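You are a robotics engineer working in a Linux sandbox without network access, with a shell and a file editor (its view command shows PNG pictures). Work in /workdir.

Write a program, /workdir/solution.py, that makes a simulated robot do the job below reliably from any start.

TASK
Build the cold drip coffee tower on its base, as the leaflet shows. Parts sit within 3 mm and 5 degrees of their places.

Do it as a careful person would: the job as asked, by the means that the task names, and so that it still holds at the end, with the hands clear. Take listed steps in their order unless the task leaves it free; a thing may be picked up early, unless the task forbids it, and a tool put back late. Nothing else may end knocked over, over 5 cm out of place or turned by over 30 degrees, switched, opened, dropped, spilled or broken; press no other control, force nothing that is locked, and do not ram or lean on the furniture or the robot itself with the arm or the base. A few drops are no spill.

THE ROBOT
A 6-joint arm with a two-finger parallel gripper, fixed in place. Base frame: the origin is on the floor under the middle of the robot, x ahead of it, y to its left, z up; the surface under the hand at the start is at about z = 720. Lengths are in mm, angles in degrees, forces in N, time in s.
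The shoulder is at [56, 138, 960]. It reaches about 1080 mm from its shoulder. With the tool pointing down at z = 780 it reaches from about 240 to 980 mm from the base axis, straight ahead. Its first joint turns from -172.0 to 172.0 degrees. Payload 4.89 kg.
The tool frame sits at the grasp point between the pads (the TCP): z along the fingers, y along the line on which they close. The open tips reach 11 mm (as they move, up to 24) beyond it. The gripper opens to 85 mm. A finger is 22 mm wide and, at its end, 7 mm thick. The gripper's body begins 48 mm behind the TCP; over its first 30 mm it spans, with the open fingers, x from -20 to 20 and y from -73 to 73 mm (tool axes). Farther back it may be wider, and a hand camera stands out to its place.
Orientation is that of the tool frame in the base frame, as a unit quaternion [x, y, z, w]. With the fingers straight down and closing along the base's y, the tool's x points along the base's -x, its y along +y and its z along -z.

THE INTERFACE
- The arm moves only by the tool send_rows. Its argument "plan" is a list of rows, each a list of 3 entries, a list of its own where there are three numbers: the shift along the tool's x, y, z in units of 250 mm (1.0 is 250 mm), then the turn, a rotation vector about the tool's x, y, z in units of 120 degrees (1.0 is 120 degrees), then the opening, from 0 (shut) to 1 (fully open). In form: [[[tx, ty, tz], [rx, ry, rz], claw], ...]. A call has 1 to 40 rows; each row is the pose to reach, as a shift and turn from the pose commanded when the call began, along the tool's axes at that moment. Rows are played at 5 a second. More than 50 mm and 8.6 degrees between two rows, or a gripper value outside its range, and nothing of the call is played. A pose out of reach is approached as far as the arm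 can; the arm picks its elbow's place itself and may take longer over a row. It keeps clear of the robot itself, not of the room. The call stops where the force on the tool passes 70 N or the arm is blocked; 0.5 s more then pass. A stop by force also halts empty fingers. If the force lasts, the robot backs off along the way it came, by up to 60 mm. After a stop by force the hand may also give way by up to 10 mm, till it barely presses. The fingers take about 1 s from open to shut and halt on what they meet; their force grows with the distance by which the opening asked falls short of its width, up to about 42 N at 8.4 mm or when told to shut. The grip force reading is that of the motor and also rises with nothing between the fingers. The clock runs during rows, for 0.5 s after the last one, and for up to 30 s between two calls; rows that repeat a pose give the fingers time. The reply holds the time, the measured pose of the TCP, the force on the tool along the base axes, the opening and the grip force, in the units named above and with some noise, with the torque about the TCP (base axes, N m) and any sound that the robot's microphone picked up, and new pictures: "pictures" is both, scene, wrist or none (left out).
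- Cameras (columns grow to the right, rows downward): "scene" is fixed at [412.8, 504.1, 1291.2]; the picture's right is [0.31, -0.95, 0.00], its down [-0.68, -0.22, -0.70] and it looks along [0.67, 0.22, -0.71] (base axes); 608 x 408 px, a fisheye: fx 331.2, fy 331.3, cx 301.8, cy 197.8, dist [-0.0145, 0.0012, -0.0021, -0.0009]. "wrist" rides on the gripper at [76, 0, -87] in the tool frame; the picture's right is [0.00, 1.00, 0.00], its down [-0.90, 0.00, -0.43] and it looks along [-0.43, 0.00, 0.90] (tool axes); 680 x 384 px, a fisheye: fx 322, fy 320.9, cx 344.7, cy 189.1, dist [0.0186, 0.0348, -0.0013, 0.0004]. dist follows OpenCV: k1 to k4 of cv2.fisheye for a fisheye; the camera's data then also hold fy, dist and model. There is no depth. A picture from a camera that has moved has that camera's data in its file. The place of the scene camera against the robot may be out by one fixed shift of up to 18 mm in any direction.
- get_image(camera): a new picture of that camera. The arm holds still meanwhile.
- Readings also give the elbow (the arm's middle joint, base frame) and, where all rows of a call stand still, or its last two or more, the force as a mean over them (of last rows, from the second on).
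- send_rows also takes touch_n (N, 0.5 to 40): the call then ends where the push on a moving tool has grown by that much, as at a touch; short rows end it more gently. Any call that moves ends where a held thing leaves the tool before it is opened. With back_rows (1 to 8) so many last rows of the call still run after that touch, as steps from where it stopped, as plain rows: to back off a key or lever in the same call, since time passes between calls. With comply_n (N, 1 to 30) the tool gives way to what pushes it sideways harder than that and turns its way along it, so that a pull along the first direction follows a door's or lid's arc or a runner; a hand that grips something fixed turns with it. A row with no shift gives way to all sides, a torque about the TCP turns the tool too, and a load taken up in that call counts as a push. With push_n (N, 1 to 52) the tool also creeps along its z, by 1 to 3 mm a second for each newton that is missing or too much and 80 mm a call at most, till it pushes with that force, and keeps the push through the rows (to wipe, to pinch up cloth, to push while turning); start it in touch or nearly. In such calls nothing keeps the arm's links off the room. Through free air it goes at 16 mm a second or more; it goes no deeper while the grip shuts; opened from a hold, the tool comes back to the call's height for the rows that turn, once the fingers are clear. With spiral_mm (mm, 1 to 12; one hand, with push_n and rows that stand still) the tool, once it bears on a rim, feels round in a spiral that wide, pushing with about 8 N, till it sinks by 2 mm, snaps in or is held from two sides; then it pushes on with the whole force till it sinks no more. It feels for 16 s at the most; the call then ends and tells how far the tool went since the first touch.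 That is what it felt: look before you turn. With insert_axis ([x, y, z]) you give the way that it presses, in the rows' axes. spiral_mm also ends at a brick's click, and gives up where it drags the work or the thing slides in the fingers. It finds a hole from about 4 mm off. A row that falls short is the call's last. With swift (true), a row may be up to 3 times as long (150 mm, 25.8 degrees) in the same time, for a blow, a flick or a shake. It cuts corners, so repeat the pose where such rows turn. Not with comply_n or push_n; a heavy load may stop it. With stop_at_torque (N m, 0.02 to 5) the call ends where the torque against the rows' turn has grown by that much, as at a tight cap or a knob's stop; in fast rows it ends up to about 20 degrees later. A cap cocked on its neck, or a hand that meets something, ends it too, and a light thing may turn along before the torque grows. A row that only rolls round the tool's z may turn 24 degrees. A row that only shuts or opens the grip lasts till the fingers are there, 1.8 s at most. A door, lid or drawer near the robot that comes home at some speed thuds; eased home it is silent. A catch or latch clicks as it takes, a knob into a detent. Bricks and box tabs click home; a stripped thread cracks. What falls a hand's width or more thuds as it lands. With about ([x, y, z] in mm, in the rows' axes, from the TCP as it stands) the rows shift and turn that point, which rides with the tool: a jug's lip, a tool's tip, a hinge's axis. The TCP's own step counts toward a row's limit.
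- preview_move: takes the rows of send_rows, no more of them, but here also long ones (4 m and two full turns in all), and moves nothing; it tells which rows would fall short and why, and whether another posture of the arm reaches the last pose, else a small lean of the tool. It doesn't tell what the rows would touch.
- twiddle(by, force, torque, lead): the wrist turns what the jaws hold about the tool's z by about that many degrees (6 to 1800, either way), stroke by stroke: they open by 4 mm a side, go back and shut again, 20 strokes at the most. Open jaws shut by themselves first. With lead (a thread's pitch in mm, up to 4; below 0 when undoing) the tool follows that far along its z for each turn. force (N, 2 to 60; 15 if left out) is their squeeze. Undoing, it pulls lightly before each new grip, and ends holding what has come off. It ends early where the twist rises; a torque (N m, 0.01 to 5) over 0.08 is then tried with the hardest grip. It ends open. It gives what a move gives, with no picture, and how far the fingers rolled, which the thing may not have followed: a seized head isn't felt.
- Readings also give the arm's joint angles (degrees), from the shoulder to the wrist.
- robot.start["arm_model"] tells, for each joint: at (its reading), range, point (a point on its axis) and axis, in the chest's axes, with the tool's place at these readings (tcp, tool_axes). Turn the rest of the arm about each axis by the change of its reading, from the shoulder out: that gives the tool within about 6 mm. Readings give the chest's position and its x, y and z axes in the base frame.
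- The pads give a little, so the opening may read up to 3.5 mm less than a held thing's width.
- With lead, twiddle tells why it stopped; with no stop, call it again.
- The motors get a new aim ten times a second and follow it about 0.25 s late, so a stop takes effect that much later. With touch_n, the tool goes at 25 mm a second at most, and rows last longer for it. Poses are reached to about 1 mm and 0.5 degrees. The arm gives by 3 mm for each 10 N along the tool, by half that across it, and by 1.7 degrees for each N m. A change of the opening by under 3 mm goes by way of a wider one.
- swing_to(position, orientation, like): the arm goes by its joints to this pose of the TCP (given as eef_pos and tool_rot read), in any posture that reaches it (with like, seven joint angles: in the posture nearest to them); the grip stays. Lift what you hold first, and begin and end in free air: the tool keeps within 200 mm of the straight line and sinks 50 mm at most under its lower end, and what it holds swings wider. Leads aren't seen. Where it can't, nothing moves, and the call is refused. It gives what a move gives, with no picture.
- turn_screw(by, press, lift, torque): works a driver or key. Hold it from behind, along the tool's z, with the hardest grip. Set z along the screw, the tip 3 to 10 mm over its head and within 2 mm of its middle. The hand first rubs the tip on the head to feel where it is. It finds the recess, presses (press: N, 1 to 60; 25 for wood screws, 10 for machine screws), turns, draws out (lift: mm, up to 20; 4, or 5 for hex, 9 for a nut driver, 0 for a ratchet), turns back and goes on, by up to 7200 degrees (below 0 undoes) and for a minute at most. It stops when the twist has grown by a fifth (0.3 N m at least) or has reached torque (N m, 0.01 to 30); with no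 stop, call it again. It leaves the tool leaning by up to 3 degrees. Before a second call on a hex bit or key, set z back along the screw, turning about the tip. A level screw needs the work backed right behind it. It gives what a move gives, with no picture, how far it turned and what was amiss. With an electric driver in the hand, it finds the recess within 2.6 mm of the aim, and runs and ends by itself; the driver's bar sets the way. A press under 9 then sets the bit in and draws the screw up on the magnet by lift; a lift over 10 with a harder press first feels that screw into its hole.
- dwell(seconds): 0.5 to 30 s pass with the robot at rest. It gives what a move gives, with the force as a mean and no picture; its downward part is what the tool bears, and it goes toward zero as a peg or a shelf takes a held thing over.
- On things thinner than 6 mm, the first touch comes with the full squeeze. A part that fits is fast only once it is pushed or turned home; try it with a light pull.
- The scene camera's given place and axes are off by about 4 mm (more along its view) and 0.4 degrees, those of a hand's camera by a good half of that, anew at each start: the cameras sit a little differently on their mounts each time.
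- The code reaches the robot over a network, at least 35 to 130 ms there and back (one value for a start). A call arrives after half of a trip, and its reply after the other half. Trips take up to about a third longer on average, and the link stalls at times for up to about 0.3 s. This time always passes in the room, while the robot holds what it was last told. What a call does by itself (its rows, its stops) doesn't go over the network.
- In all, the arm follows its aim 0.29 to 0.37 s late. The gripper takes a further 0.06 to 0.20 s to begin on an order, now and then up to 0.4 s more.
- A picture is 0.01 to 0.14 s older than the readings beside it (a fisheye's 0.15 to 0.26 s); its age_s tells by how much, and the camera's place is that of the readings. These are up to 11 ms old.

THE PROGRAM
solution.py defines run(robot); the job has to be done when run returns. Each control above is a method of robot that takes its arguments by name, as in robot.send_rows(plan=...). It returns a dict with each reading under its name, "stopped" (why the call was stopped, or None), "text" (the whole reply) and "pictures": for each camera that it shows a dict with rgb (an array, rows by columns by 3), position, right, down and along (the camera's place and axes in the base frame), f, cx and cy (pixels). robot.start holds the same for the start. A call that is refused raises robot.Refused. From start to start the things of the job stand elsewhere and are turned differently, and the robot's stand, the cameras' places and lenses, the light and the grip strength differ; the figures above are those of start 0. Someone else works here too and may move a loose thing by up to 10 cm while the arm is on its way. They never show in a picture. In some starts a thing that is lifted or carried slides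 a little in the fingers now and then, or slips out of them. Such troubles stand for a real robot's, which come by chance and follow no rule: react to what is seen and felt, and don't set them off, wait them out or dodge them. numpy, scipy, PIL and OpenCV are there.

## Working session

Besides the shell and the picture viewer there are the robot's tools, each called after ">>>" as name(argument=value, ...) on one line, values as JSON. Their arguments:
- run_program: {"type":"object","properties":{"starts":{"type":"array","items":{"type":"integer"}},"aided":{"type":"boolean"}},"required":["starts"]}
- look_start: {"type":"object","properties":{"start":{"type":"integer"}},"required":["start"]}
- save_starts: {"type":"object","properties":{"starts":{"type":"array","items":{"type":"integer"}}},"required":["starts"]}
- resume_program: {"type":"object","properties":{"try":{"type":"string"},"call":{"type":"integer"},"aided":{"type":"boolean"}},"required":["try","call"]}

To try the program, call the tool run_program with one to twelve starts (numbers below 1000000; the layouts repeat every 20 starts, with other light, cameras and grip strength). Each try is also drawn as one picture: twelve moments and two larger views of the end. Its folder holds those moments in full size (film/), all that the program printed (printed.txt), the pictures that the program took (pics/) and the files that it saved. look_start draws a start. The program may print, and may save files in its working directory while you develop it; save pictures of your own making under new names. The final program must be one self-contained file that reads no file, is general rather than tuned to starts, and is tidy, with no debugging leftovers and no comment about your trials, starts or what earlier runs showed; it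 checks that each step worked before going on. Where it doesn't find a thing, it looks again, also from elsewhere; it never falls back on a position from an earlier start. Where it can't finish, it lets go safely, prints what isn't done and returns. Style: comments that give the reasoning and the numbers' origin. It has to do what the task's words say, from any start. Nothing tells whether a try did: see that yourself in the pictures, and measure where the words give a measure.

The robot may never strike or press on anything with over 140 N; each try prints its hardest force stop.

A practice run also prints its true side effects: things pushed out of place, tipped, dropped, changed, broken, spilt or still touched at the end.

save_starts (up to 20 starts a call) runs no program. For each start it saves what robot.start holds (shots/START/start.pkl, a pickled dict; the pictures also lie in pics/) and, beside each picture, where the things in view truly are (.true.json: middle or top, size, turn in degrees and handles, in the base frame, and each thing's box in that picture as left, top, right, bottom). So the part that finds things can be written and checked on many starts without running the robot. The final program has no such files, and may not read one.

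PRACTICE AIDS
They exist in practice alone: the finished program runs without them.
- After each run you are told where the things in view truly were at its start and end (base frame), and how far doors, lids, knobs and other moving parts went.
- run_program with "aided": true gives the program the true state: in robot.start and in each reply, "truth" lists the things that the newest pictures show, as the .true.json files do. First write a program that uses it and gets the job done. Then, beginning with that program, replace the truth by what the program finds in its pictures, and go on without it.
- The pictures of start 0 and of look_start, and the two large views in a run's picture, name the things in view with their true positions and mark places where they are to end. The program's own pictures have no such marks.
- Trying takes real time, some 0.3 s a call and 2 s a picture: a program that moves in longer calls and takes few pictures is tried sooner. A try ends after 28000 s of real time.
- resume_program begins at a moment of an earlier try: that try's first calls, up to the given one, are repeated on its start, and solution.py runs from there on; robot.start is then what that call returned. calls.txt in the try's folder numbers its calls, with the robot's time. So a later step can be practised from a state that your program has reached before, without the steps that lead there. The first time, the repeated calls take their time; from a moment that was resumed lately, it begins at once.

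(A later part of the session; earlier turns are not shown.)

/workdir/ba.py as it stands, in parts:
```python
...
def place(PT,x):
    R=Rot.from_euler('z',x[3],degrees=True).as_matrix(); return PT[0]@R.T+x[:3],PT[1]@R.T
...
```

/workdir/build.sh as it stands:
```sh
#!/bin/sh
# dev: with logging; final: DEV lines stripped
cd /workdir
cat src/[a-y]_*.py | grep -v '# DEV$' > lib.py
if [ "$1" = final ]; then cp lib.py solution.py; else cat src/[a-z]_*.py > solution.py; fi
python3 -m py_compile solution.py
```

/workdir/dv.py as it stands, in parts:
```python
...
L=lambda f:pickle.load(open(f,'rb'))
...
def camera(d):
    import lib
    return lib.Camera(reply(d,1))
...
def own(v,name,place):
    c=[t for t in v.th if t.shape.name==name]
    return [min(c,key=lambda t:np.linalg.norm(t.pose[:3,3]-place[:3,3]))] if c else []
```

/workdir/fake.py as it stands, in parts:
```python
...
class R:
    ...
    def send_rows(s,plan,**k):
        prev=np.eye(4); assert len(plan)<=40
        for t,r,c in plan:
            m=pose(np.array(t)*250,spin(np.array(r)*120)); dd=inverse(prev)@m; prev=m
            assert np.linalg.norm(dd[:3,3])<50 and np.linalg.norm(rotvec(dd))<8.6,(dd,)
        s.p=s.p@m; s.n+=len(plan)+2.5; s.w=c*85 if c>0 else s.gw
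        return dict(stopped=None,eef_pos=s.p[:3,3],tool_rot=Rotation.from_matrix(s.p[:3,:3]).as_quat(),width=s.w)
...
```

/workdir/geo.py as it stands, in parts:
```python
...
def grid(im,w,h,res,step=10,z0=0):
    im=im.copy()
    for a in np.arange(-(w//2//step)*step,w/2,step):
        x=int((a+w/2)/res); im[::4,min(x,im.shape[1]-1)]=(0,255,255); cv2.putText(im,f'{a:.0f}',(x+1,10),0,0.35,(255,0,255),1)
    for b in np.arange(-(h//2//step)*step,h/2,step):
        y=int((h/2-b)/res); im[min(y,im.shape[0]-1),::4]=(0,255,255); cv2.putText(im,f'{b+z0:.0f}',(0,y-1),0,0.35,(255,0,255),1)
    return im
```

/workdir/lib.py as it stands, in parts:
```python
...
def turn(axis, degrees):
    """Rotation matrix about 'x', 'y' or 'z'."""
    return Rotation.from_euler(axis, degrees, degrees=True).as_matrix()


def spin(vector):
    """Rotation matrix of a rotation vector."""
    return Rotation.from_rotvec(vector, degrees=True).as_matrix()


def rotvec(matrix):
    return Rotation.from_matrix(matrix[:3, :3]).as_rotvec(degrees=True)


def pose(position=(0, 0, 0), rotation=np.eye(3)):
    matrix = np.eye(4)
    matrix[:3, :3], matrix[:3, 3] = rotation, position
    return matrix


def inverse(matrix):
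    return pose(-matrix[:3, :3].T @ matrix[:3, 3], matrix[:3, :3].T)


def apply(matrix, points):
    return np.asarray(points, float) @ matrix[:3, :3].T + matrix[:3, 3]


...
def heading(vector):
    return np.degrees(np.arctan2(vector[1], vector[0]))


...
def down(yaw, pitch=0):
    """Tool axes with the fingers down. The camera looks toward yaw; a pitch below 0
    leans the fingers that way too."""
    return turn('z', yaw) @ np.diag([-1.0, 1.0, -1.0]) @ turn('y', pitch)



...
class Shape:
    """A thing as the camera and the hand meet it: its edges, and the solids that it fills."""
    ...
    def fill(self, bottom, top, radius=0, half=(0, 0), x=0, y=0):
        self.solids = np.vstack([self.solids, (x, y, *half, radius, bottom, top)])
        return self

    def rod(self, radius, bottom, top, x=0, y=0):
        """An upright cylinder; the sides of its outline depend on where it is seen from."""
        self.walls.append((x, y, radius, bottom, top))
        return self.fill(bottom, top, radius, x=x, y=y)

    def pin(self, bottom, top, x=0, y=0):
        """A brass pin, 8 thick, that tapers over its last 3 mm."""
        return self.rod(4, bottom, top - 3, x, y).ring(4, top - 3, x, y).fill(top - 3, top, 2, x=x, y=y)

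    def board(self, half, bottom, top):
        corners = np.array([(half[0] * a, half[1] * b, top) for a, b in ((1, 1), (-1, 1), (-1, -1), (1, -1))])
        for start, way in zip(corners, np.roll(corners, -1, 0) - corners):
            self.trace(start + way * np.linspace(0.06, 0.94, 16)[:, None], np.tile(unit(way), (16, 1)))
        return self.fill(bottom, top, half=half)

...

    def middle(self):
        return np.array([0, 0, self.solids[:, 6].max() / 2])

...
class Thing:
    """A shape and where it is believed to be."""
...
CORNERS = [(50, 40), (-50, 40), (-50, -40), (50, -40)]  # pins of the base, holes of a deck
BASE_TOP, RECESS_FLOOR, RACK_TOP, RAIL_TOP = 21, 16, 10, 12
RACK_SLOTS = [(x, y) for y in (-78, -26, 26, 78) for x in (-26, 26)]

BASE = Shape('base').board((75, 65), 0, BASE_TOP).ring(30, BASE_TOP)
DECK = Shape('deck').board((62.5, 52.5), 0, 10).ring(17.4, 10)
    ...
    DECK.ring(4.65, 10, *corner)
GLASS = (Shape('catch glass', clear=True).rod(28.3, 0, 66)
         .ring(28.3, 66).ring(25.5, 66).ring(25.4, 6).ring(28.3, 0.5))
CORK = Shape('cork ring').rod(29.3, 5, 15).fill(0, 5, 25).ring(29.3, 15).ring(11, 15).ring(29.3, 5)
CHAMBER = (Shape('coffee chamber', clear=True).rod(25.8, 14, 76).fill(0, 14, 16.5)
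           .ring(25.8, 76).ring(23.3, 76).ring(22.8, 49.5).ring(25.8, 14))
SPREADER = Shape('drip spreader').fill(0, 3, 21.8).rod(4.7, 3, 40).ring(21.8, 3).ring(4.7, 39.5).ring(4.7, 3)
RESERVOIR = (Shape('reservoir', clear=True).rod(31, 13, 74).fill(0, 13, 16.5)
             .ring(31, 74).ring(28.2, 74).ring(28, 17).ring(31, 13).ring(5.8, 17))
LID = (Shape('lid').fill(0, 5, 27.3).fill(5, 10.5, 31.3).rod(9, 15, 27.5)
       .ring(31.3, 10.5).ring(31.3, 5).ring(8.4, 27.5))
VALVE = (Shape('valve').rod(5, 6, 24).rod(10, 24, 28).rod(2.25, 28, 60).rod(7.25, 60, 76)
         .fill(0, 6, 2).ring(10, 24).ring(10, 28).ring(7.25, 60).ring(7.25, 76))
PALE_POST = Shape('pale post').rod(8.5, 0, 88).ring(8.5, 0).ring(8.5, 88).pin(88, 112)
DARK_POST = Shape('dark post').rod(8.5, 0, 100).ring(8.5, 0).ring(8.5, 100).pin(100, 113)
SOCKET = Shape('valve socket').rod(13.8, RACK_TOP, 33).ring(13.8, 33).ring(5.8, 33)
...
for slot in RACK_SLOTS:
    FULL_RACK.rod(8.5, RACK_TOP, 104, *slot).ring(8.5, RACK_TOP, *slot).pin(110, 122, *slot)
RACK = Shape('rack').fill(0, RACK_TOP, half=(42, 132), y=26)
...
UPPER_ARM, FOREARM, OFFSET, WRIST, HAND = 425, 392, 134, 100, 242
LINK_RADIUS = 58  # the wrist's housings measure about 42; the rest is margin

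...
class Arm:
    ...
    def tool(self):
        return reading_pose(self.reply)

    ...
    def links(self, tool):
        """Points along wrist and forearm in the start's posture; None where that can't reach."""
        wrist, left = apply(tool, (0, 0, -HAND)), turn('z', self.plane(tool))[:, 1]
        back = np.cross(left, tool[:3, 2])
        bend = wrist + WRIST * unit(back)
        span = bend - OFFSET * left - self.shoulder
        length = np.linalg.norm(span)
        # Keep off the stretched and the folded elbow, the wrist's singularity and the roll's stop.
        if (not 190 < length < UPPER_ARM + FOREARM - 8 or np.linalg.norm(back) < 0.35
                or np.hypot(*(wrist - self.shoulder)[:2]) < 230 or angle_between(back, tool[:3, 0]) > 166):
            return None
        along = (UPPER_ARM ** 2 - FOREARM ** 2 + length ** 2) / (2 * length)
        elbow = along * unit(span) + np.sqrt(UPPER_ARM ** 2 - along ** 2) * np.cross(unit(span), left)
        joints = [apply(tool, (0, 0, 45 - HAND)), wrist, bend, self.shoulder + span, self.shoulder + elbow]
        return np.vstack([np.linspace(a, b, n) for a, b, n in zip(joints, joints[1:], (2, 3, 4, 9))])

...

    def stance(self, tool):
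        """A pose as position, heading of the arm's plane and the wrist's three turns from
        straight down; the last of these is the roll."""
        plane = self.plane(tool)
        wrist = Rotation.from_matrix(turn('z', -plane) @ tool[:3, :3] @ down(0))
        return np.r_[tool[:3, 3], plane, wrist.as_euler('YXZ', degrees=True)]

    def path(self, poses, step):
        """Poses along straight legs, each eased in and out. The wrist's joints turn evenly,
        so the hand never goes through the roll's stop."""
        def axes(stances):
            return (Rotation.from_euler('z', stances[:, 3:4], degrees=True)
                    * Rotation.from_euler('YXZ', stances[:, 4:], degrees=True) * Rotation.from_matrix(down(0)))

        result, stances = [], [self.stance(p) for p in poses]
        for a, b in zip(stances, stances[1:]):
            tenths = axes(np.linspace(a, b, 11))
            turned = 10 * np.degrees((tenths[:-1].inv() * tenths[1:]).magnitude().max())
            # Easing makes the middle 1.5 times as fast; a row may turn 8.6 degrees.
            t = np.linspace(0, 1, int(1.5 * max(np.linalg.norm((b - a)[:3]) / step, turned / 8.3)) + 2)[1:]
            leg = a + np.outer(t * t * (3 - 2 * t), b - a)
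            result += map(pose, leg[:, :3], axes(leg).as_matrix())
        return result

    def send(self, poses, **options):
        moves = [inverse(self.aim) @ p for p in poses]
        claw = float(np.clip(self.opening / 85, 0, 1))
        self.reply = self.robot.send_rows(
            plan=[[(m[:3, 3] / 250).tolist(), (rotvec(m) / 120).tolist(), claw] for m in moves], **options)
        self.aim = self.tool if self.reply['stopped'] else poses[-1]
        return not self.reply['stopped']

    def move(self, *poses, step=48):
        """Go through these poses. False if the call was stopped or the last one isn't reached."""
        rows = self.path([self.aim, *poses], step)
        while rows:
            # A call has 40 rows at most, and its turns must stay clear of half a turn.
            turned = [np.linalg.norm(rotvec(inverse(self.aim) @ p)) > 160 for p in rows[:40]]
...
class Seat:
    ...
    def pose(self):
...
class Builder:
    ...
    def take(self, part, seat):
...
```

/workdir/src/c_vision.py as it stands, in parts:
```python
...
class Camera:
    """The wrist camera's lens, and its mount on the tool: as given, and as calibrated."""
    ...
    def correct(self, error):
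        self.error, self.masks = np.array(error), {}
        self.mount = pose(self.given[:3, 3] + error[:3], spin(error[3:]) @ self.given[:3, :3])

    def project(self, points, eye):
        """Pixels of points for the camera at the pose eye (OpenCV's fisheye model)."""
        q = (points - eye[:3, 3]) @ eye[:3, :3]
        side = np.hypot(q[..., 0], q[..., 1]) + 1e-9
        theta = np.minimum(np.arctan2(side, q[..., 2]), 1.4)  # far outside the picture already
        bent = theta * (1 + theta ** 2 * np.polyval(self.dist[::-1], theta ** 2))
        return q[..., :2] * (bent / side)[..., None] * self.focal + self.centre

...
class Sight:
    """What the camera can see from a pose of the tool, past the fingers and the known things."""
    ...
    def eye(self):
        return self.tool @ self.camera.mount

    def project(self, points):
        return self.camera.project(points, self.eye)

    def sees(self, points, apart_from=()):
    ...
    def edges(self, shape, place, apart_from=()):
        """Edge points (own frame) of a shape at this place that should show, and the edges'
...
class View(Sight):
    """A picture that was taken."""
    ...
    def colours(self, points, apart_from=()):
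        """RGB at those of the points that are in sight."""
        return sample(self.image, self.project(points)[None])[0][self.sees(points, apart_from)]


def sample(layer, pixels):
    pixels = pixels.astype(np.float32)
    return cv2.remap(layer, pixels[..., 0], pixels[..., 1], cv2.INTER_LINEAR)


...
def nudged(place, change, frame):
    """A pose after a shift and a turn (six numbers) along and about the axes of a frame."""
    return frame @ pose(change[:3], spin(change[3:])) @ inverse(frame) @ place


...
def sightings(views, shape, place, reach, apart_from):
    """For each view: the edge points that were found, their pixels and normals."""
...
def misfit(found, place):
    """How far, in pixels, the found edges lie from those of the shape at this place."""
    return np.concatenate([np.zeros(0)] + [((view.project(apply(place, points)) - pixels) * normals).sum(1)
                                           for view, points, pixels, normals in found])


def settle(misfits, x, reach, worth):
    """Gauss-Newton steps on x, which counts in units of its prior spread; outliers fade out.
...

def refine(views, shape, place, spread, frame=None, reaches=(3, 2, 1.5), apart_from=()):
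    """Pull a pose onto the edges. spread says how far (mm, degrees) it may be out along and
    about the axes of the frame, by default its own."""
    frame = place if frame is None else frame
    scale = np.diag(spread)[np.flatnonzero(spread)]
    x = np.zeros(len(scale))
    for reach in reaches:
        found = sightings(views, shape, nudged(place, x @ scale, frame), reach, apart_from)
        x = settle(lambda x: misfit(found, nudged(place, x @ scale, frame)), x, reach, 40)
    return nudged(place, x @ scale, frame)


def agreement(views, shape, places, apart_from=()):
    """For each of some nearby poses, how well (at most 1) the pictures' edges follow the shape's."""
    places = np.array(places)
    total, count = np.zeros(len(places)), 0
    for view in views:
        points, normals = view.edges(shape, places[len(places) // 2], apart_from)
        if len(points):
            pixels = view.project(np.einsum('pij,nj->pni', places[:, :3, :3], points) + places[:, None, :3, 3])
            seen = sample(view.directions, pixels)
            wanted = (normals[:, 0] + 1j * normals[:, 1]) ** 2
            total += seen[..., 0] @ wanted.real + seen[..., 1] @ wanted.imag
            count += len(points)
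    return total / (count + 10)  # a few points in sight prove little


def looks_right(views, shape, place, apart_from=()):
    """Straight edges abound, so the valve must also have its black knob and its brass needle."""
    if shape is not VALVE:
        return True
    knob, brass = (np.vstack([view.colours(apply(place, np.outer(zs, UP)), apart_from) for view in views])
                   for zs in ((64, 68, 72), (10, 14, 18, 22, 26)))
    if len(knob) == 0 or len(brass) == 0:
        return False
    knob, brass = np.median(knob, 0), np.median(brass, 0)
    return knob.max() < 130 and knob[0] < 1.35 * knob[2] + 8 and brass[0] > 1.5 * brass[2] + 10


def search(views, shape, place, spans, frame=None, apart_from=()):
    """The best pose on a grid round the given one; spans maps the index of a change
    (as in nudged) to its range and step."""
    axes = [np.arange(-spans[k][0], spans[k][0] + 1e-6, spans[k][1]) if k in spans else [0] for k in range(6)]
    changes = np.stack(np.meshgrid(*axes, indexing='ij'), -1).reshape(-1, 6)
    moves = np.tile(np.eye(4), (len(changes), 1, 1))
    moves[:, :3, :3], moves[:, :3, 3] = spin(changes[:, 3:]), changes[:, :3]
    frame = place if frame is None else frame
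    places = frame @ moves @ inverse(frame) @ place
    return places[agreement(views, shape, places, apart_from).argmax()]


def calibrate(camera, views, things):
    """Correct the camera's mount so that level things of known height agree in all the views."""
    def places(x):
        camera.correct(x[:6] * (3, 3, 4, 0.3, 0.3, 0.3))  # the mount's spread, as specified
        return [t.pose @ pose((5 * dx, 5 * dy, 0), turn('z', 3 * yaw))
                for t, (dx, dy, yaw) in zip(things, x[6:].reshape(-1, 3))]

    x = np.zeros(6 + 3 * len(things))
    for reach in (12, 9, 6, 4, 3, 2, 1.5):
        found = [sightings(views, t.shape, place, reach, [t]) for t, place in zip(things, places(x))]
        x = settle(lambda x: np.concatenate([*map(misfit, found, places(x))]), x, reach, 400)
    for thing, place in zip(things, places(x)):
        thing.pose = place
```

View /workdir/v/a.png

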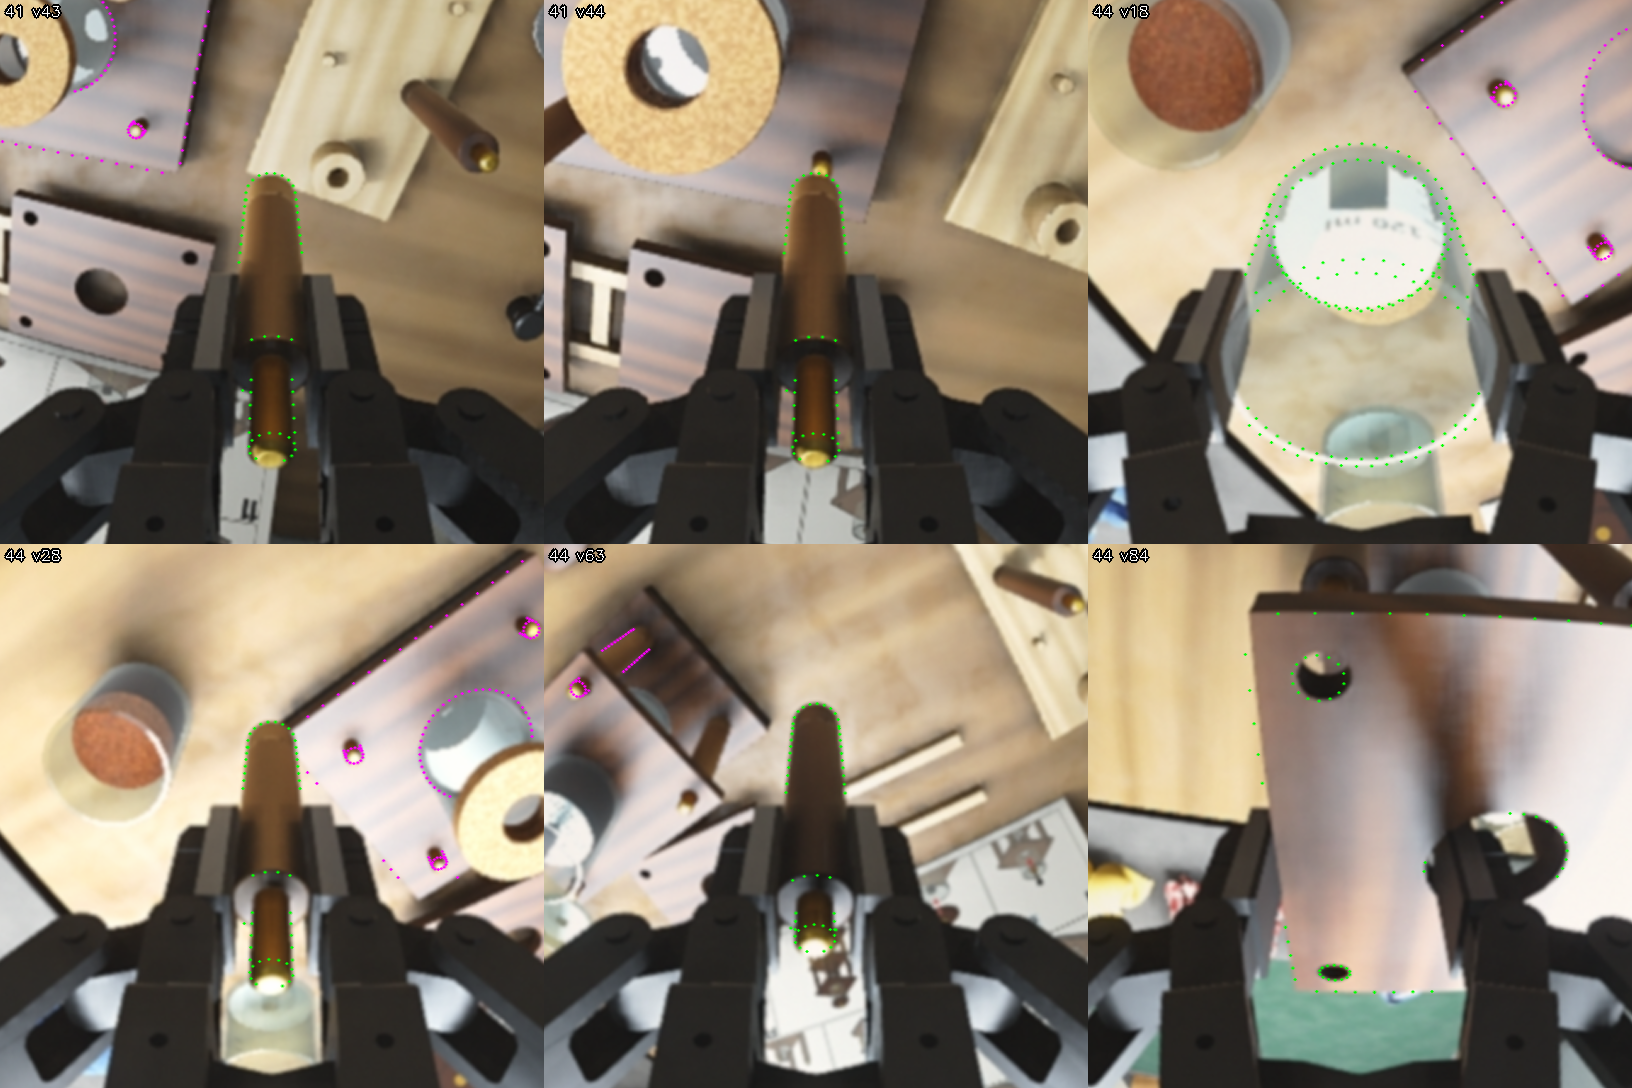

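```bash
cd /workdir && python3 - <<'E'
def rep(s,a,b,n=1):
    assert s.count(a)>=1,a
    return s.replace(a,b)
s=open('src/b_parts.py').read()
s=rep(s,'''        """A brass pin, 8 thick, that tapers over its last 3 mm."""
        return self.rod(4, bottom, top - 3, x, y).ring(4, top - 3, x, y).fill(top - 3, top, 2, x=x, y=y)
''','''        """A brass pin with a small chamfer."""
        return self.rod(3.9, bottom, top - 1.5, x, y).ring(2.9, top, x, y).fill(top - 1.5, top, 2.9, x=x, y=y)
''')
s=rep(s,"BASE_TOP, RECESS_FLOOR, RACK_TOP, RAIL_TOP = 21, 16, 10, 12","BASE_TOP, RECESS_FLOOR, RACK_TOP, RAIL_TOP = 21, 14, 10, 12")
s=rep(s,"BASE = Shape('base').board((75, 65), 0, BASE_TOP).ring(30, BASE_TOP)","BASE = Shape('base').board((73.8, 63.85), 0, BASE_TOP).fill(0, 19, half=(75, 65)).ring(29.7, BASE_TOP - 0.3)")
s=rep(s,""".rod(28.3, 0, 66)
         .ring(28.3, 66).ring(25.5, 66).ring(25.4, 6).ring(28.3, 0.5))""",""".rod(28.5, 0, 66)
         .ring(28.4, 65.6).ring(25.9, 66).ring(25.6, 5.3).ring(28.2, 0.3))""")
s=rep(s,".rod(29.3, 5, 15).fill(0, 5, 25).ring(29.3, 15).ring(11, 15).ring(29.3, 5)",".rod(29.3, 7, 14.7).fill(0, 7, 25).ring(29.3, 14.7).ring(11, 14.7).ring(29.4, 7)")
s=rep(s,""".rod(25.8, 14, 76).fill(0, 14, 16.5)
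           .ring(25.8, 76).ring(23.3, 76).ring(22.8, 49.5).ring(25.8, 14))""",""".rod(26, 14, 76).fill(0, 14, 16.5)
           .ring(26.1, 75.5).ring(23.35, 76).ring(22.65, 49.2).ring(26, 15))""")
s=rep(s,".rod(4.7, 3, 40).ring(21.8, 3).ring(4.7, 39.5).ring(4.7, 3)",".rod(4.8, 3, 39.2).ring(21.8, 3).ring(4.2, 39.2).ring(4.75, 3)")
s=rep(s,".ring(31, 74).ring(28.2, 74).ring(28, 17).ring(31, 13).ring(5.8, 17))",".ring(30.8, 74).ring(28.3, 74).ring(28, 17).ring(30.85, 13.7).ring(5.55, 17))")
s=rep(s,""".fill(5, 10.5, 31.3).rod(9, 15, 27.5)
       .ring(31.3, 10.5).ring(31.3, 5).ring(8.4, 27.5))""",""".fill(5, 10.1, 32).rod(8.6, 15, 26.8)
       .ring(32, 10.1).ring(8.5, 26.8))""")
s=rep(s,""".rod(5, 6, 24).rod(10, 24, 28).rod(2.25, 28, 60).rod(7.25, 60, 76)
         .fill(0, 6, 2).ring(10, 24).ring(10, 28).ring(7.25, 60).ring(7.25, 76))""",""".rod(4.7, 8, 25).rod(9.8, 25, 27.5).rod(2.25, 27.5, 61).rod(7.3, 61, 74)
         .fill(0, 8, 2).ring(9.75, 25).ring(9.6, 27.5).ring(7, 61).ring(7.1, 74))""")
s=rep(s,".rod(8.5, 0, 88).ring(8.5, 0).ring(8.5, 88)",".rod(8.3, 0, 88).ring(8.3, 0).ring(8.3, 88)")
s=rep(s,".rod(8.5, 0, 100).ring(8.5, 0).ring(8.5, 100)",".rod(8.3, 0, 100).ring(8.3, 0).ring(8.3, 100)")
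s=rep(s,"FULL_RACK.rod(8.5, RACK_TOP, 104, *slot).ring(8.5, RACK_TOP, *slot).pin(110, 122, *slot)","FULL_RACK.rod(8.3, RACK_TOP, 104, *slot).ring(8.3, RACK_TOP, *slot).pin(110, 122, *slot).ring(3.9, 120, *slot)")
s+="TOWER = Shape('tower').fill(0, 232, half=(62.5, 52.5)).fill(232, 290, 31)  # as it will stand\n"
s=rep(s,"    def middle(self):","""    def girth(self):
        \"\"\"How far the thing reaches out from its axis.\"\"\"
        return np.hypot(*self.points[:, :2].T).max()

    def middle(self):""")
open('src/b_parts.py','w').write(s)

s=open('src/c_vision.py').read()
a=s.index("def refine("); b=s.index("def agreement(")
s=s[:a]+'''def refine(views, shape, place, spread, frame=None, start=None, apart_from=()):
    """Pull a pose onto the edges, beginning at the change `start` (as in nudged). spread says
    how far the pose may be out, along and about the axes of the frame, by default its own."""
    frame = place if frame is None else frame
    free = np.flatnonzero(spread)
    scale = np.diag(spread)[free]

    def fitted(x):
        # Light and background shift an outline by some 0.2 mm in or out; that is no sign of depth.
        swell = 1 + x[-1] * 0.2 / shape.girth()
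        return nudged(place, x[:-1] @ scale, frame) @ np.diag([swell, swell, 1, 1])

    x = np.append(np.zeros(len(free)) if start is None else start[free] / np.take(spread, free), 0)
    for reach in (3, 2, 1.5):
        found = sightings(views, shape, nudged(place, x[:-1] @ scale, frame), reach, apart_from)
        x = settle(lambda x: misfit(found, fitted(x)), x, reach, 40)
    return nudged(place, x[:-1] @ scale, frame)


'''+s[b:]
a=s.index("def agreement("); b=s.index("def looks_right(")
s=s[:a]+'''def agreement(views, shape, place, apart_from=(), moves=None):
    """How well (at most 1) the pictures' edges follow the shape's at this place; with moves
    (base frame), after each of these instead, and with some slack for a coarse grid."""
    places = place[None] if moves is None else moves @ place
    total, count = np.zeros(len(places)), 0
    for view in views:
        points, normals = view.edges(shape, place, apart_from)
        if len(points):
            pixels = view.project(np.einsum('pij,nj->pni', places[:, :3, :3], points) + places[:, None, :3, 3])
            field = view.directions if moves is None else cv2.GaussianBlur(view.directions, (0, 0), 1.2)
            seen, wanted = sample(field, pixels), (normals[:, 0] + 1j * normals[:, 1]) ** 2
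            total += seen[..., 0] @ wanted.real + seen[..., 1] @ wanted.imag
            count += len(points)
    total /= count + 10  # a few points in sight prove little
    return total[0] if moves is None else total


'''+s[b:]
a=s.index("def search("); b=s.index("def calibrate(")
s=s[:a]+'''def search(views, shape, place, grid, frame=None, apart_from=()):
    """The best change (as in nudged) on a grid, which maps some of the six to (from, to, step)."""
    frame = place if frame is None else frame
    axes = [np.arange(grid[k][0], grid[k][1] + 1e-6, grid[k][2]) if k in grid else [0] for k in range(6)]
    changes = np.stack(np.meshgrid(*axes, indexing='ij'), -1).reshape(-1, 6)
    moves = np.tile(np.eye(4), (len(changes), 1, 1))
    moves[:, :3, :3], moves[:, :3, 3] = spin(changes[:, 3:]), changes[:, :3]
    return changes[agreement(views, shape, place, apart_from, frame @ moves @ inverse(frame)).argmax()]


def follow(views, thing, place, frame, small, large, grid):
    """Fit a thing that is most likely within the small spread of this place, but may have
    been shifted by the large one. Gives the agreement and the pose."""
    start = search(views, thing.shape, place, grid, frame, [thing])
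    fits = [refine(views, thing.shape, place, small, frame, None, [thing]),
            refine(views, thing.shape, place, large, frame, start, [thing])]
    kept, moved = (agreement(views, thing.shape, fit, [thing]) for fit in fits)
    note_follow(views, thing, place, frame, fits, kept, moved)  # DEV
    return (moved, fits[1]) if moved > kept + 0.08 else (kept, fits[0])


'''+s[b:]
open('src/c_vision.py','w').write(s)

s=open('src/d_arm.py').read()
s=rep(s,"LINK_RADIUS = 58  # the wrist's housings measure about 42; the rest is margin","LINK_RADIUS = 48  # the wrist's housings measure about 42; the rest is margin\nMAST = (-260, -55)  # from the shoulder: where preview_move finds the robot's body behind the elbow")
s=rep(s,"        joints = [apply(tool","        if np.linalg.norm((elbow + OFFSET * left)[:2] - MAST) < 118:\n            return None\n        joints = [apply(tool")
a=s.index("    def stance(self"); b=s.index("    def send(self")
s=s[:a]+'''    def stance(self, tool):
        """A pose as distance, bearing and height from the shoulder, heading of the arm's plane,
        and the wrist's three turns from straight down; the last of these is the roll."""
        out, plane = tool[:3, 3] - self.shoulder, self.plane(tool)
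        wrist = Rotation.from_matrix(turn('z', -plane) @ tool[:3, :3] @ down(0))
        return np.r_[np.hypot(*out[:2]), heading(out), out[2], plane, wrist.as_euler('YXZ', degrees=True)]

    def path(self, poses, step):
        """Poses along legs that are each eased in and out. The stance changes evenly, so the
        hand goes round the robot's body, and never through the roll's stop."""
        def unfold(stances):
            bearing = np.radians(stances[:, 1])
            places = np.c_[stances[:, 0] * np.cos(bearing), stances[:, 0] * np.sin(bearing), stances[:, 2]]
            return places + self.shoulder, (Rotation.from_euler('z', stances[:, 3:4], degrees=True)
                                            * Rotation.from_euler('YXZ', stances[:, 4:], degrees=True)
                                            * Rotation.from_matrix(down(0)))

        result, stances = [], [self.stance(p) for p in poses]
        for a, b in zip(stances, stances[1:]):
            places, axes = unfold(np.linspace(a, b, 11))
            tenth = max(np.linalg.norm(np.diff(places, axis=0), axis=1).max() / step,
                        np.degrees((axes[:-1].inv() * axes[1:]).magnitude().max()) / 8.3)  # 8.6 are allowed
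            t = np.linspace(0, 1, int(15 * tenth) + 2)[1:]  # easing makes the middle 1.5 times as fast
            places, axes = unfold(a + np.outer(t * t * (3 - 2 * t), b - a))
            result += map(pose, places, axes.as_matrix())
        return result

    def rows(self, poses):
        claw = float(np.clip(self.opening / 85, 0, 1))
        return [[(m[:3, 3] / 250).tolist(), (rotvec(m) / 120).tolist(), claw] for m in inverse(self.aim) @ poses]

    def reaches(self, poses):
        """Whether the robot itself finds the way through these poses within its reach."""
        way = self.path([self.aim, *poses], 48)
        return 'every row is in reach' in self.robot.preview_move(plan=self.rows(way[::-(len(way) // 40 + 1)][::-1]))['text']

'''+s[b:]
s=rep(s,'''        moves = [inverse(self.aim) @ p for p in poses]
        claw = float(np.clip(self.opening / 85, 0, 1))
        self.reply = self.robot.send_rows(
            plan=[[(m[:3, 3] / 250).tolist(), (rotvec(m) / 120).tolist(), claw] for m in moves], **options)
''','''        self.reply = self.robot.send_rows(plan=self.rows(poses), **options)
''')
open('src/d_arm.py','w').write(s)
E
cat > t7.py <<'E'
from lib import *
from dv import *
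for d in ['runs/010_start41','runs/010_start42','runs/010_start44']+sorted(glob.glob('runs/00[67]_*')):
    if '010' in d:
        cam=camera(d); cam.correct(L(d+'/err.pkl')); vs=[view(d,n,cam,False) for n in range(1,8)]; T=L(glob.glob(f'runs/00[67]_start{int(d[-2:])-20}')[0]+'/truth.pkl')
    else:
        rs=[L(f'{d}/s{i}.pkl') for i in range(6)]; cam=Camera(rs[0]); vs=[View(cam,r) for r in rs]; T=L(d+'/truth.pkl')
        calibrate(cam,vs+[View(cam,L(f'{d}/c{i}.pkl')) for i in range(4)],[Thing(DECK,pose((*t['centre'][:2],732),turn('z',t['yaw']))) for t in T if 'deck' in t['name']])
    T=sorted([t for t in T if 'post' in t['name']],key=lambda t:t['name']); posts=[Thing(DARK_POST,pose((*t['centre'][:2],730))) for t in T]
    out=[];o2=[]
    for post in posts:
        body = apply(post.pose, [(0, 0, z) for z in range(20, 85, 5)])
        sights = [(v, Sight(cam, v.tool, 85, posts).sees(body, [post])) for v in vs]
        c=np.vstack([v.colours(body[clear]) for v, clear in sights if clear.any()]); out.append(int(np.median(c[:,0]-c[:,2])))
        for v in vs: v.screens={p:p for p in posts}
        ring=lambda z:agreement(vs,Shape('r').ring(8.3,z).fill(0,z,8.3),post.pose,[post])
        o2.append(int(100*(ring(88)-ring(100))))
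        for v in vs: v.screens={}
    print(d[-2:],out,o2)
E
./build.sh; python3 t7.py
```

```text
41 [34, 42, 46, 32, 59, 79, 68, 73] [-16, -38, -48, -30, 21, 22, 23, 54]
42 [43, 38, 26, 45, 69, 67, 67, 79] [-24, -20, -29, -19, 30, 34, 29, 26]
44 [56, 43, 50, 47, 79, 85, 74, 79] [-18, -24, -39, -28, 29, 27, 35, 23]
20 [84, 61, 50, 39, 94, 100, 83, 88] [-27, -49, -27, -14, 14, 29, 29, 24]
21 [72, 51, 53, 37, 72, 94, 80, 88] [-43, -28, -46, -25, 2, 15, 35, 39]
22 [54, 53, 53, 53, 91, 99, 98, 109] [-29, -30, -35, -29, 40, 16, 35, 14]
23 [35, 25, 38, 38, 76, 68, 56, 85] [-15, -26, -26, -31, 36, 25, 35, 34]
24 [55, 46, 49, 50, 89, 88, 76, 90] [-16, -40, -44, -26, 25, 9, 34, 32]
25 [49, 42, 41, 48, 89, 88, 84, 96] [-18, -36, -31, -25, 25, 12, 38, 20]
26 [58, 46, 54, 51, 80, 106, 92, 105] [-27, -44, -30, -36, 26, 34, 18, 16]
27 [47, 32, 55, 35, 76, 89, 59, 84] [-21, -28, -19, -32, 17, 14, 19, 31]
28 [58, 37, 54, 43, 83, 97, 66, 93] [-19, -23, -27, -25, 24, 30, 28, 30]
29 [38, 38, 47, 39, 81, 89, 89, 85] [-20, -28, -31, -39, 50, 35, 17, 20]
32 [34, 28, 46, 30, 73, 72, 51, 86] [-29, -32, -26, -24, 36, 27, 24, 44]
34 [37, 49, 40, 38, 99, 82, 79, 80] [-31, -28, -36, -36, 21, 31, 18, 35]
35 [34, 34, 43, 26, 70, 78, 61, 83] [-24, -29, -15, -21, 30, 25, 28, 40]
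36 [37, 29, 40, 44, 67, 68, 73, 81] [-13, -29, -22, -31, 20, 29, 30, 38]
```

```bash
cd /workdir && ls && cat build.sh && wc -l src/*.py && cat src/a_head.py src/b_parts.py
```

```text
__pycache__
ba.py
build.sh
det.py
dimfit.py
dims.py
dv.py
fake.py
geo.py
lib.py
lib0.py
m2.py
meas.py
mont.py
o0.txt
o1.txt
pics
runs
shots
sol_old.py
solution.py
src
start0
t1.py
t2.py
t3.py
t4.py
t5.py
t6.py
t7.py
tr.py
v
#!/bin/sh
# dev: with logging; final: DEV lines stripped
cd /workdir
cat src/[a-y]_*.py | grep -v '# DEV$' > lib.py
if [ "$1" = final ]; then cp lib.py solution.py; else cat src/[a-z]_*.py > solution.py; fi
python3 -m py_compile solution.py
   77 src/a_head.py
  143 src/b_parts.py
  318 src/c_vision.py
  161 src/d_arm.py
  445 src/e_task.py
   52 src/z_dev.py
 1196 total
"""Build the cold drip tower, in the leaflet's order, with the wrist camera and touch.

Lengths are in mm and angles in degrees. A pose is a 4x4 matrix in the base frame.
A part's own frame has its origin in the middle of its foot and z up its axis.
"""
from collections import namedtuple
from itertools import product

import cv2
import numpy as np
from scipy.fft import fft2, ifft2
from scipy.spatial.transform import Rotation

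UP = np.array([0.0, 0.0, 1.0])


# ---------------------------------------------------------------- poses

def turn(axis, degrees):
    """Rotation matrix about 'x', 'y' or 'z'."""
    return Rotation.from_euler(axis, degrees, degrees=True).as_matrix()


def spin(vector):
    """Rotation matrix of a rotation vector."""
    return Rotation.from_rotvec(vector, degrees=True).as_matrix()


def rotvec(matrix):
    return Rotation.from_matrix(matrix[:3, :3]).as_rotvec(degrees=True)


def pose(position=(0, 0, 0), rotation=np.eye(3)):
    matrix = np.eye(4)
    matrix[:3, :3], matrix[:3, 3] = rotation, position
    return matrix


def inverse(matrix):
    return pose(-matrix[:3, :3].T @ matrix[:3, 3], matrix[:3, :3].T)


def apply(matrix, points):
    return np.asarray(points, float) @ matrix[:3, :3].T + matrix[:3, 3]


def shifted(matrix, shift):
    """The same pose, moved along the base's axes."""
    return pose(matrix[:3, 3] + shift, matrix[:3, :3])


def unit(vector):
    return vector / (np.linalg.norm(vector, axis=-1, keepdims=True) + 1e-9)


def heading(vector):
    return np.degrees(np.arctan2(vector[1], vector[0]))


def angle_between(a, b):
    return np.degrees(np.arccos(np.clip(unit(a) @ unit(b), -1, 1)))


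def wrap(degrees, period=360):
    return (degrees + period / 2) % period - period / 2


def apart(a, b):
    """Distance between two poses, seen from above."""
    return np.linalg.norm(a[:2, 3] - b[:2, 3])


def down(yaw, pitch=0):
    """Tool axes with the fingers down. The camera looks toward yaw; a pitch below 0
    leans the fingers that way too."""
    return turn('z', yaw) @ np.diag([-1.0, 1.0, -1.0]) @ turn('y', pitch)



# ---------------------------------------------------------------- shapes

class Shape:
    """A thing as the camera and the hand meet it: its edges, and the solids that it fills."""

    def __init__(self, name, clear=False):
        self.name, self.clear = name, clear  # clear: of glass, so its far edges show too
        self.points, self.tangents = np.zeros((0, 3)), np.zeros((0, 3))
        self.walls = []
        self.solids = np.zeros((0, 7))  # x, y, half length, half width, radius, bottom, top

    def trace(self, points, tangents):
        self.points = np.vstack([self.points, points])
        self.tangents = np.vstack([self.tangents, tangents])
        return self

    def ring(self, radius, z, x=0, y=0):
        count = int(8 + 1.5 * radius)
        a = np.arange(count) * 2 * np.pi / count
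        return self.trace(np.c_[x + radius * np.cos(a), y + radius * np.sin(a), np.full(count, z)],
                          np.c_[-np.sin(a), np.cos(a), np.zeros(count)])

    def fill(self, bottom, top, radius=0, half=(0, 0), x=0, y=0):
        self.solids = np.vstack([self.solids, (x, y, *half, radius, bottom, top)])
        return self

    def rod(self, radius, bottom, top, x=0, y=0):
        """An upright cylinder; the sides of its outline depend on where it is seen from."""
        self.walls.append((x, y, radius, bottom, top))
        return self.fill(bottom, top, radius, x=x, y=y)

    def pin(self, bottom, top, x=0, y=0):
        """A brass pin with a small chamfer."""
        return self.rod(3.9, bottom, top - 1.5, x, y).ring(2.9, top, x, y).fill(top - 1.5, top, 2.9, x=x, y=y)

    def board(self, half, bottom, top):
        corners = np.array([(half[0] * a, half[1] * b, top) for a, b in ((1, 1), (-1, 1), (-1, -1), (1, -1))])
        for start, way in zip(corners, np.roll(corners, -1, 0) - corners):
            self.trace(start + way * np.linspace(0.06, 0.94, 16)[:, None], np.tile(unit(way), (16, 1)))
        return self.fill(bottom, top, half=half)

    def edges(self, eye):
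        """Points on the edges that show from the eye, and their tangents (all in the own frame)."""
        points, tangents = [self.points], [self.tangents]
        for x, y, radius, bottom, top in self.walls:
            towards = eye[:2] - (x, y)
            if np.hypot(*towards) > radius + 0.15 * abs(eye[2] - top):  # else seen end on
                z = np.linspace(bottom, top, int(4 + (top - bottom) / 6))[1:-1]
                for side in (1, -1):
                    a = np.arctan2(*towards[::-1]) + side * np.arccos(radius / np.hypot(*towards))
                    points.append(np.c_[np.tile((x + radius * np.cos(a), y + radius * np.sin(a)), (len(z), 1)), z])
                    tangents.append(np.tile(UP, (len(z), 1)))
        points, tangents = np.vstack(points), np.vstack(tangents)
        showing = np.full(len(points), True) if self.clear else ~self.hides(eye, points, -0.3)
        return points[showing], tangents[showing]

    def girth(self):
        """How far the thing reaches out from its axis."""
        return np.hypot(*self.points[:, :2].T).max()

    def middle(self):
        return np.array([0, 0, self.solids[:, 6].max() / 2])

    def hull(self):
        """Points round the top and the bottom of each solid."""
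        a = np.arange(12) * np.pi / 6
        spokes = np.c_[np.cos(a), np.sin(a)]
        return np.array([(*((x, y) + radius * s + np.clip(2 * s, -1, 1) * (hx, hy)), z)
                         for x, y, hx, hy, radius, *levels in self.solids for z in levels for s in spokes])

    def beside(self, flat):
        """Signed distance from each solid's footprint; flat is points x solids x 2."""
        d = np.abs(flat - self.solids[:, :2]) - self.solids[:, 2:4]
        return np.linalg.norm(np.maximum(d, 0), axis=-1) + np.minimum(d.max(-1), 0) - self.solids[:, 4]

    def distance(self, points):
        """Signed distance of points (own frame) from the nearest solid."""
        flat = self.beside(points[:, None, :2])
        tall = np.maximum(self.solids[:, 5] - points[:, 2:], points[:, 2:] - self.solids[:, 6])
        outside = np.hypot(np.maximum(flat, 0), np.maximum(tall, 0))
        return (outside + np.minimum(np.maximum(flat, tall), 0)).min(1)

    def hides(self, eye, points, grow):
        """Which sight lines pass through the solids, these grown by so many mm."""
        start, way = points[:, None], (eye - points)[:, None] + 1e-9
        levels = [(self.solids[:, k] + g - start[..., 2]) / way[..., 2] for k, g in ((5, -grow), (6, grow))]
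        first, last = np.clip(np.minimum(*levels), 0, 1), np.clip(np.maximum(*levels), 0, 1)
        nearest = ((self.solids[:, :2] - start[..., :2]) * way[..., :2]).sum(-1) / (way[..., :2] ** 2).sum(-1)
        gap = np.min([self.beside(start[..., :2] + way[..., :2] * t[..., None])
                      for t in (first, np.clip(nearest, first, last), last)], 0)
        return ((gap < grow) & (last > first)).any(1)


class Thing:
    """A shape and where it is believed to be."""

    def __init__(self, shape, place):
        self.shape, self.pose = shape, place

    def distance(self, points):
        return self.shape.distance(apply(inverse(self.pose), points))

    def hides(self, eye, points):
        local = inverse(self.pose)
        return self.shape.hides(apply(local, eye), apply(local, points), 1.5)


# The kit's sizes, measured in close wrist pictures and by touch.
CORNERS = [(50, 40), (-50, 40), (-50, -40), (50, -40)]  # pins of the base, holes of a deck
BASE_TOP, RECESS_FLOOR, RACK_TOP, RAIL_TOP = 21, 14, 10, 12
RACK_SLOTS = [(x, y) for y in (-78, -26, 26, 78) for x in (-26, 26)]

BASE = Shape('base').board((73.8, 63.85), 0, BASE_TOP).fill(0, 19, half=(75, 65)).ring(29.7, BASE_TOP - 0.3)
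DECK = Shape('deck').board((62.5, 52.5), 0, 10).ring(17.4, 10)
for corner in CORNERS:
    BASE.pin(BASE_TOP, 35, *corner)
    DECK.ring(4.65, 10, *corner)
GLASS = (Shape('catch glass', clear=True).rod(28.5, 0, 66)
         .ring(28.4, 65.6).ring(25.9, 66).ring(25.6, 5.3).ring(28.2, 0.3))
CORK = Shape('cork ring').rod(29.3, 7, 14.7).fill(0, 7, 25).ring(29.3, 14.7).ring(11, 14.7).ring(29.4, 7)
CHAMBER = (Shape('coffee chamber', clear=True).rod(26, 14, 76).fill(0, 14, 16.5)
           .ring(26.1, 75.5).ring(23.35, 76).ring(22.65, 49.2).ring(26, 15))
SPREADER = Shape('drip spreader').fill(0, 3, 21.8).rod(4.8, 3, 39.2).ring(21.8, 3).ring(4.2, 39.2).ring(4.75, 3)
RESERVOIR = (Shape('reservoir', clear=True).rod(31, 13, 74).fill(0, 13, 16.5)
             .ring(30.8, 74).ring(28.3, 74).ring(28, 17).ring(30.85, 13.7).ring(5.55, 17))
LID = (Shape('lid').fill(0, 5, 27.3).fill(5, 10.1, 32).rod(8.6, 15, 26.8)
       .ring(32, 10.1).ring(8.5, 26.8))
VALVE = (Shape('valve').rod(4.7, 8, 25).rod(9.8, 25, 27.5).rod(2.25, 27.5, 61).rod(7.3, 61, 74)
         .fill(0, 8, 2).ring(9.75, 25).ring(9.6, 27.5).ring(7, 61).ring(7.1, 74))
PALE_POST = Shape('pale post').rod(8.3, 0, 88).ring(8.3, 0).ring(8.3, 88).pin(88, 112)
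DARK_POST = Shape('dark post').rod(8.3, 0, 100).ring(8.3, 0).ring(8.3, 100).pin(100, 113)
SOCKET = Shape('valve socket').rod(13.8, RACK_TOP, 33).ring(13.8, 33).ring(5.8, 33)
FULL_RACK = Shape('rack of posts')  # pale and dark posts alike, to find the rack by
for slot in RACK_SLOTS:
    FULL_RACK.rod(8.3, RACK_TOP, 104, *slot).ring(8.3, RACK_TOP, *slot).pin(110, 122, *slot).ring(3.9, 120, *slot)
RACK = Shape('rack').fill(0, RACK_TOP, half=(42, 132), y=26)
for slot in RACK_SLOTS:
    RACK.fill(RACK_TOP, 24, 4, x=slot[0], y=slot[1])
RAILS = Shape('rails').fill(0, RAIL_TOP, half=(135, 4), y=25).fill(0, RAIL_TOP, half=(135, 4), y=-25)
LEAFLET = Shape('leaflet').fill(0, 330, half=(210, 10), y=10)
TOWER = Shape('tower').fill(0, 232, half=(62.5, 52.5)).fill(232, 290, 31)  # as it will stand
```

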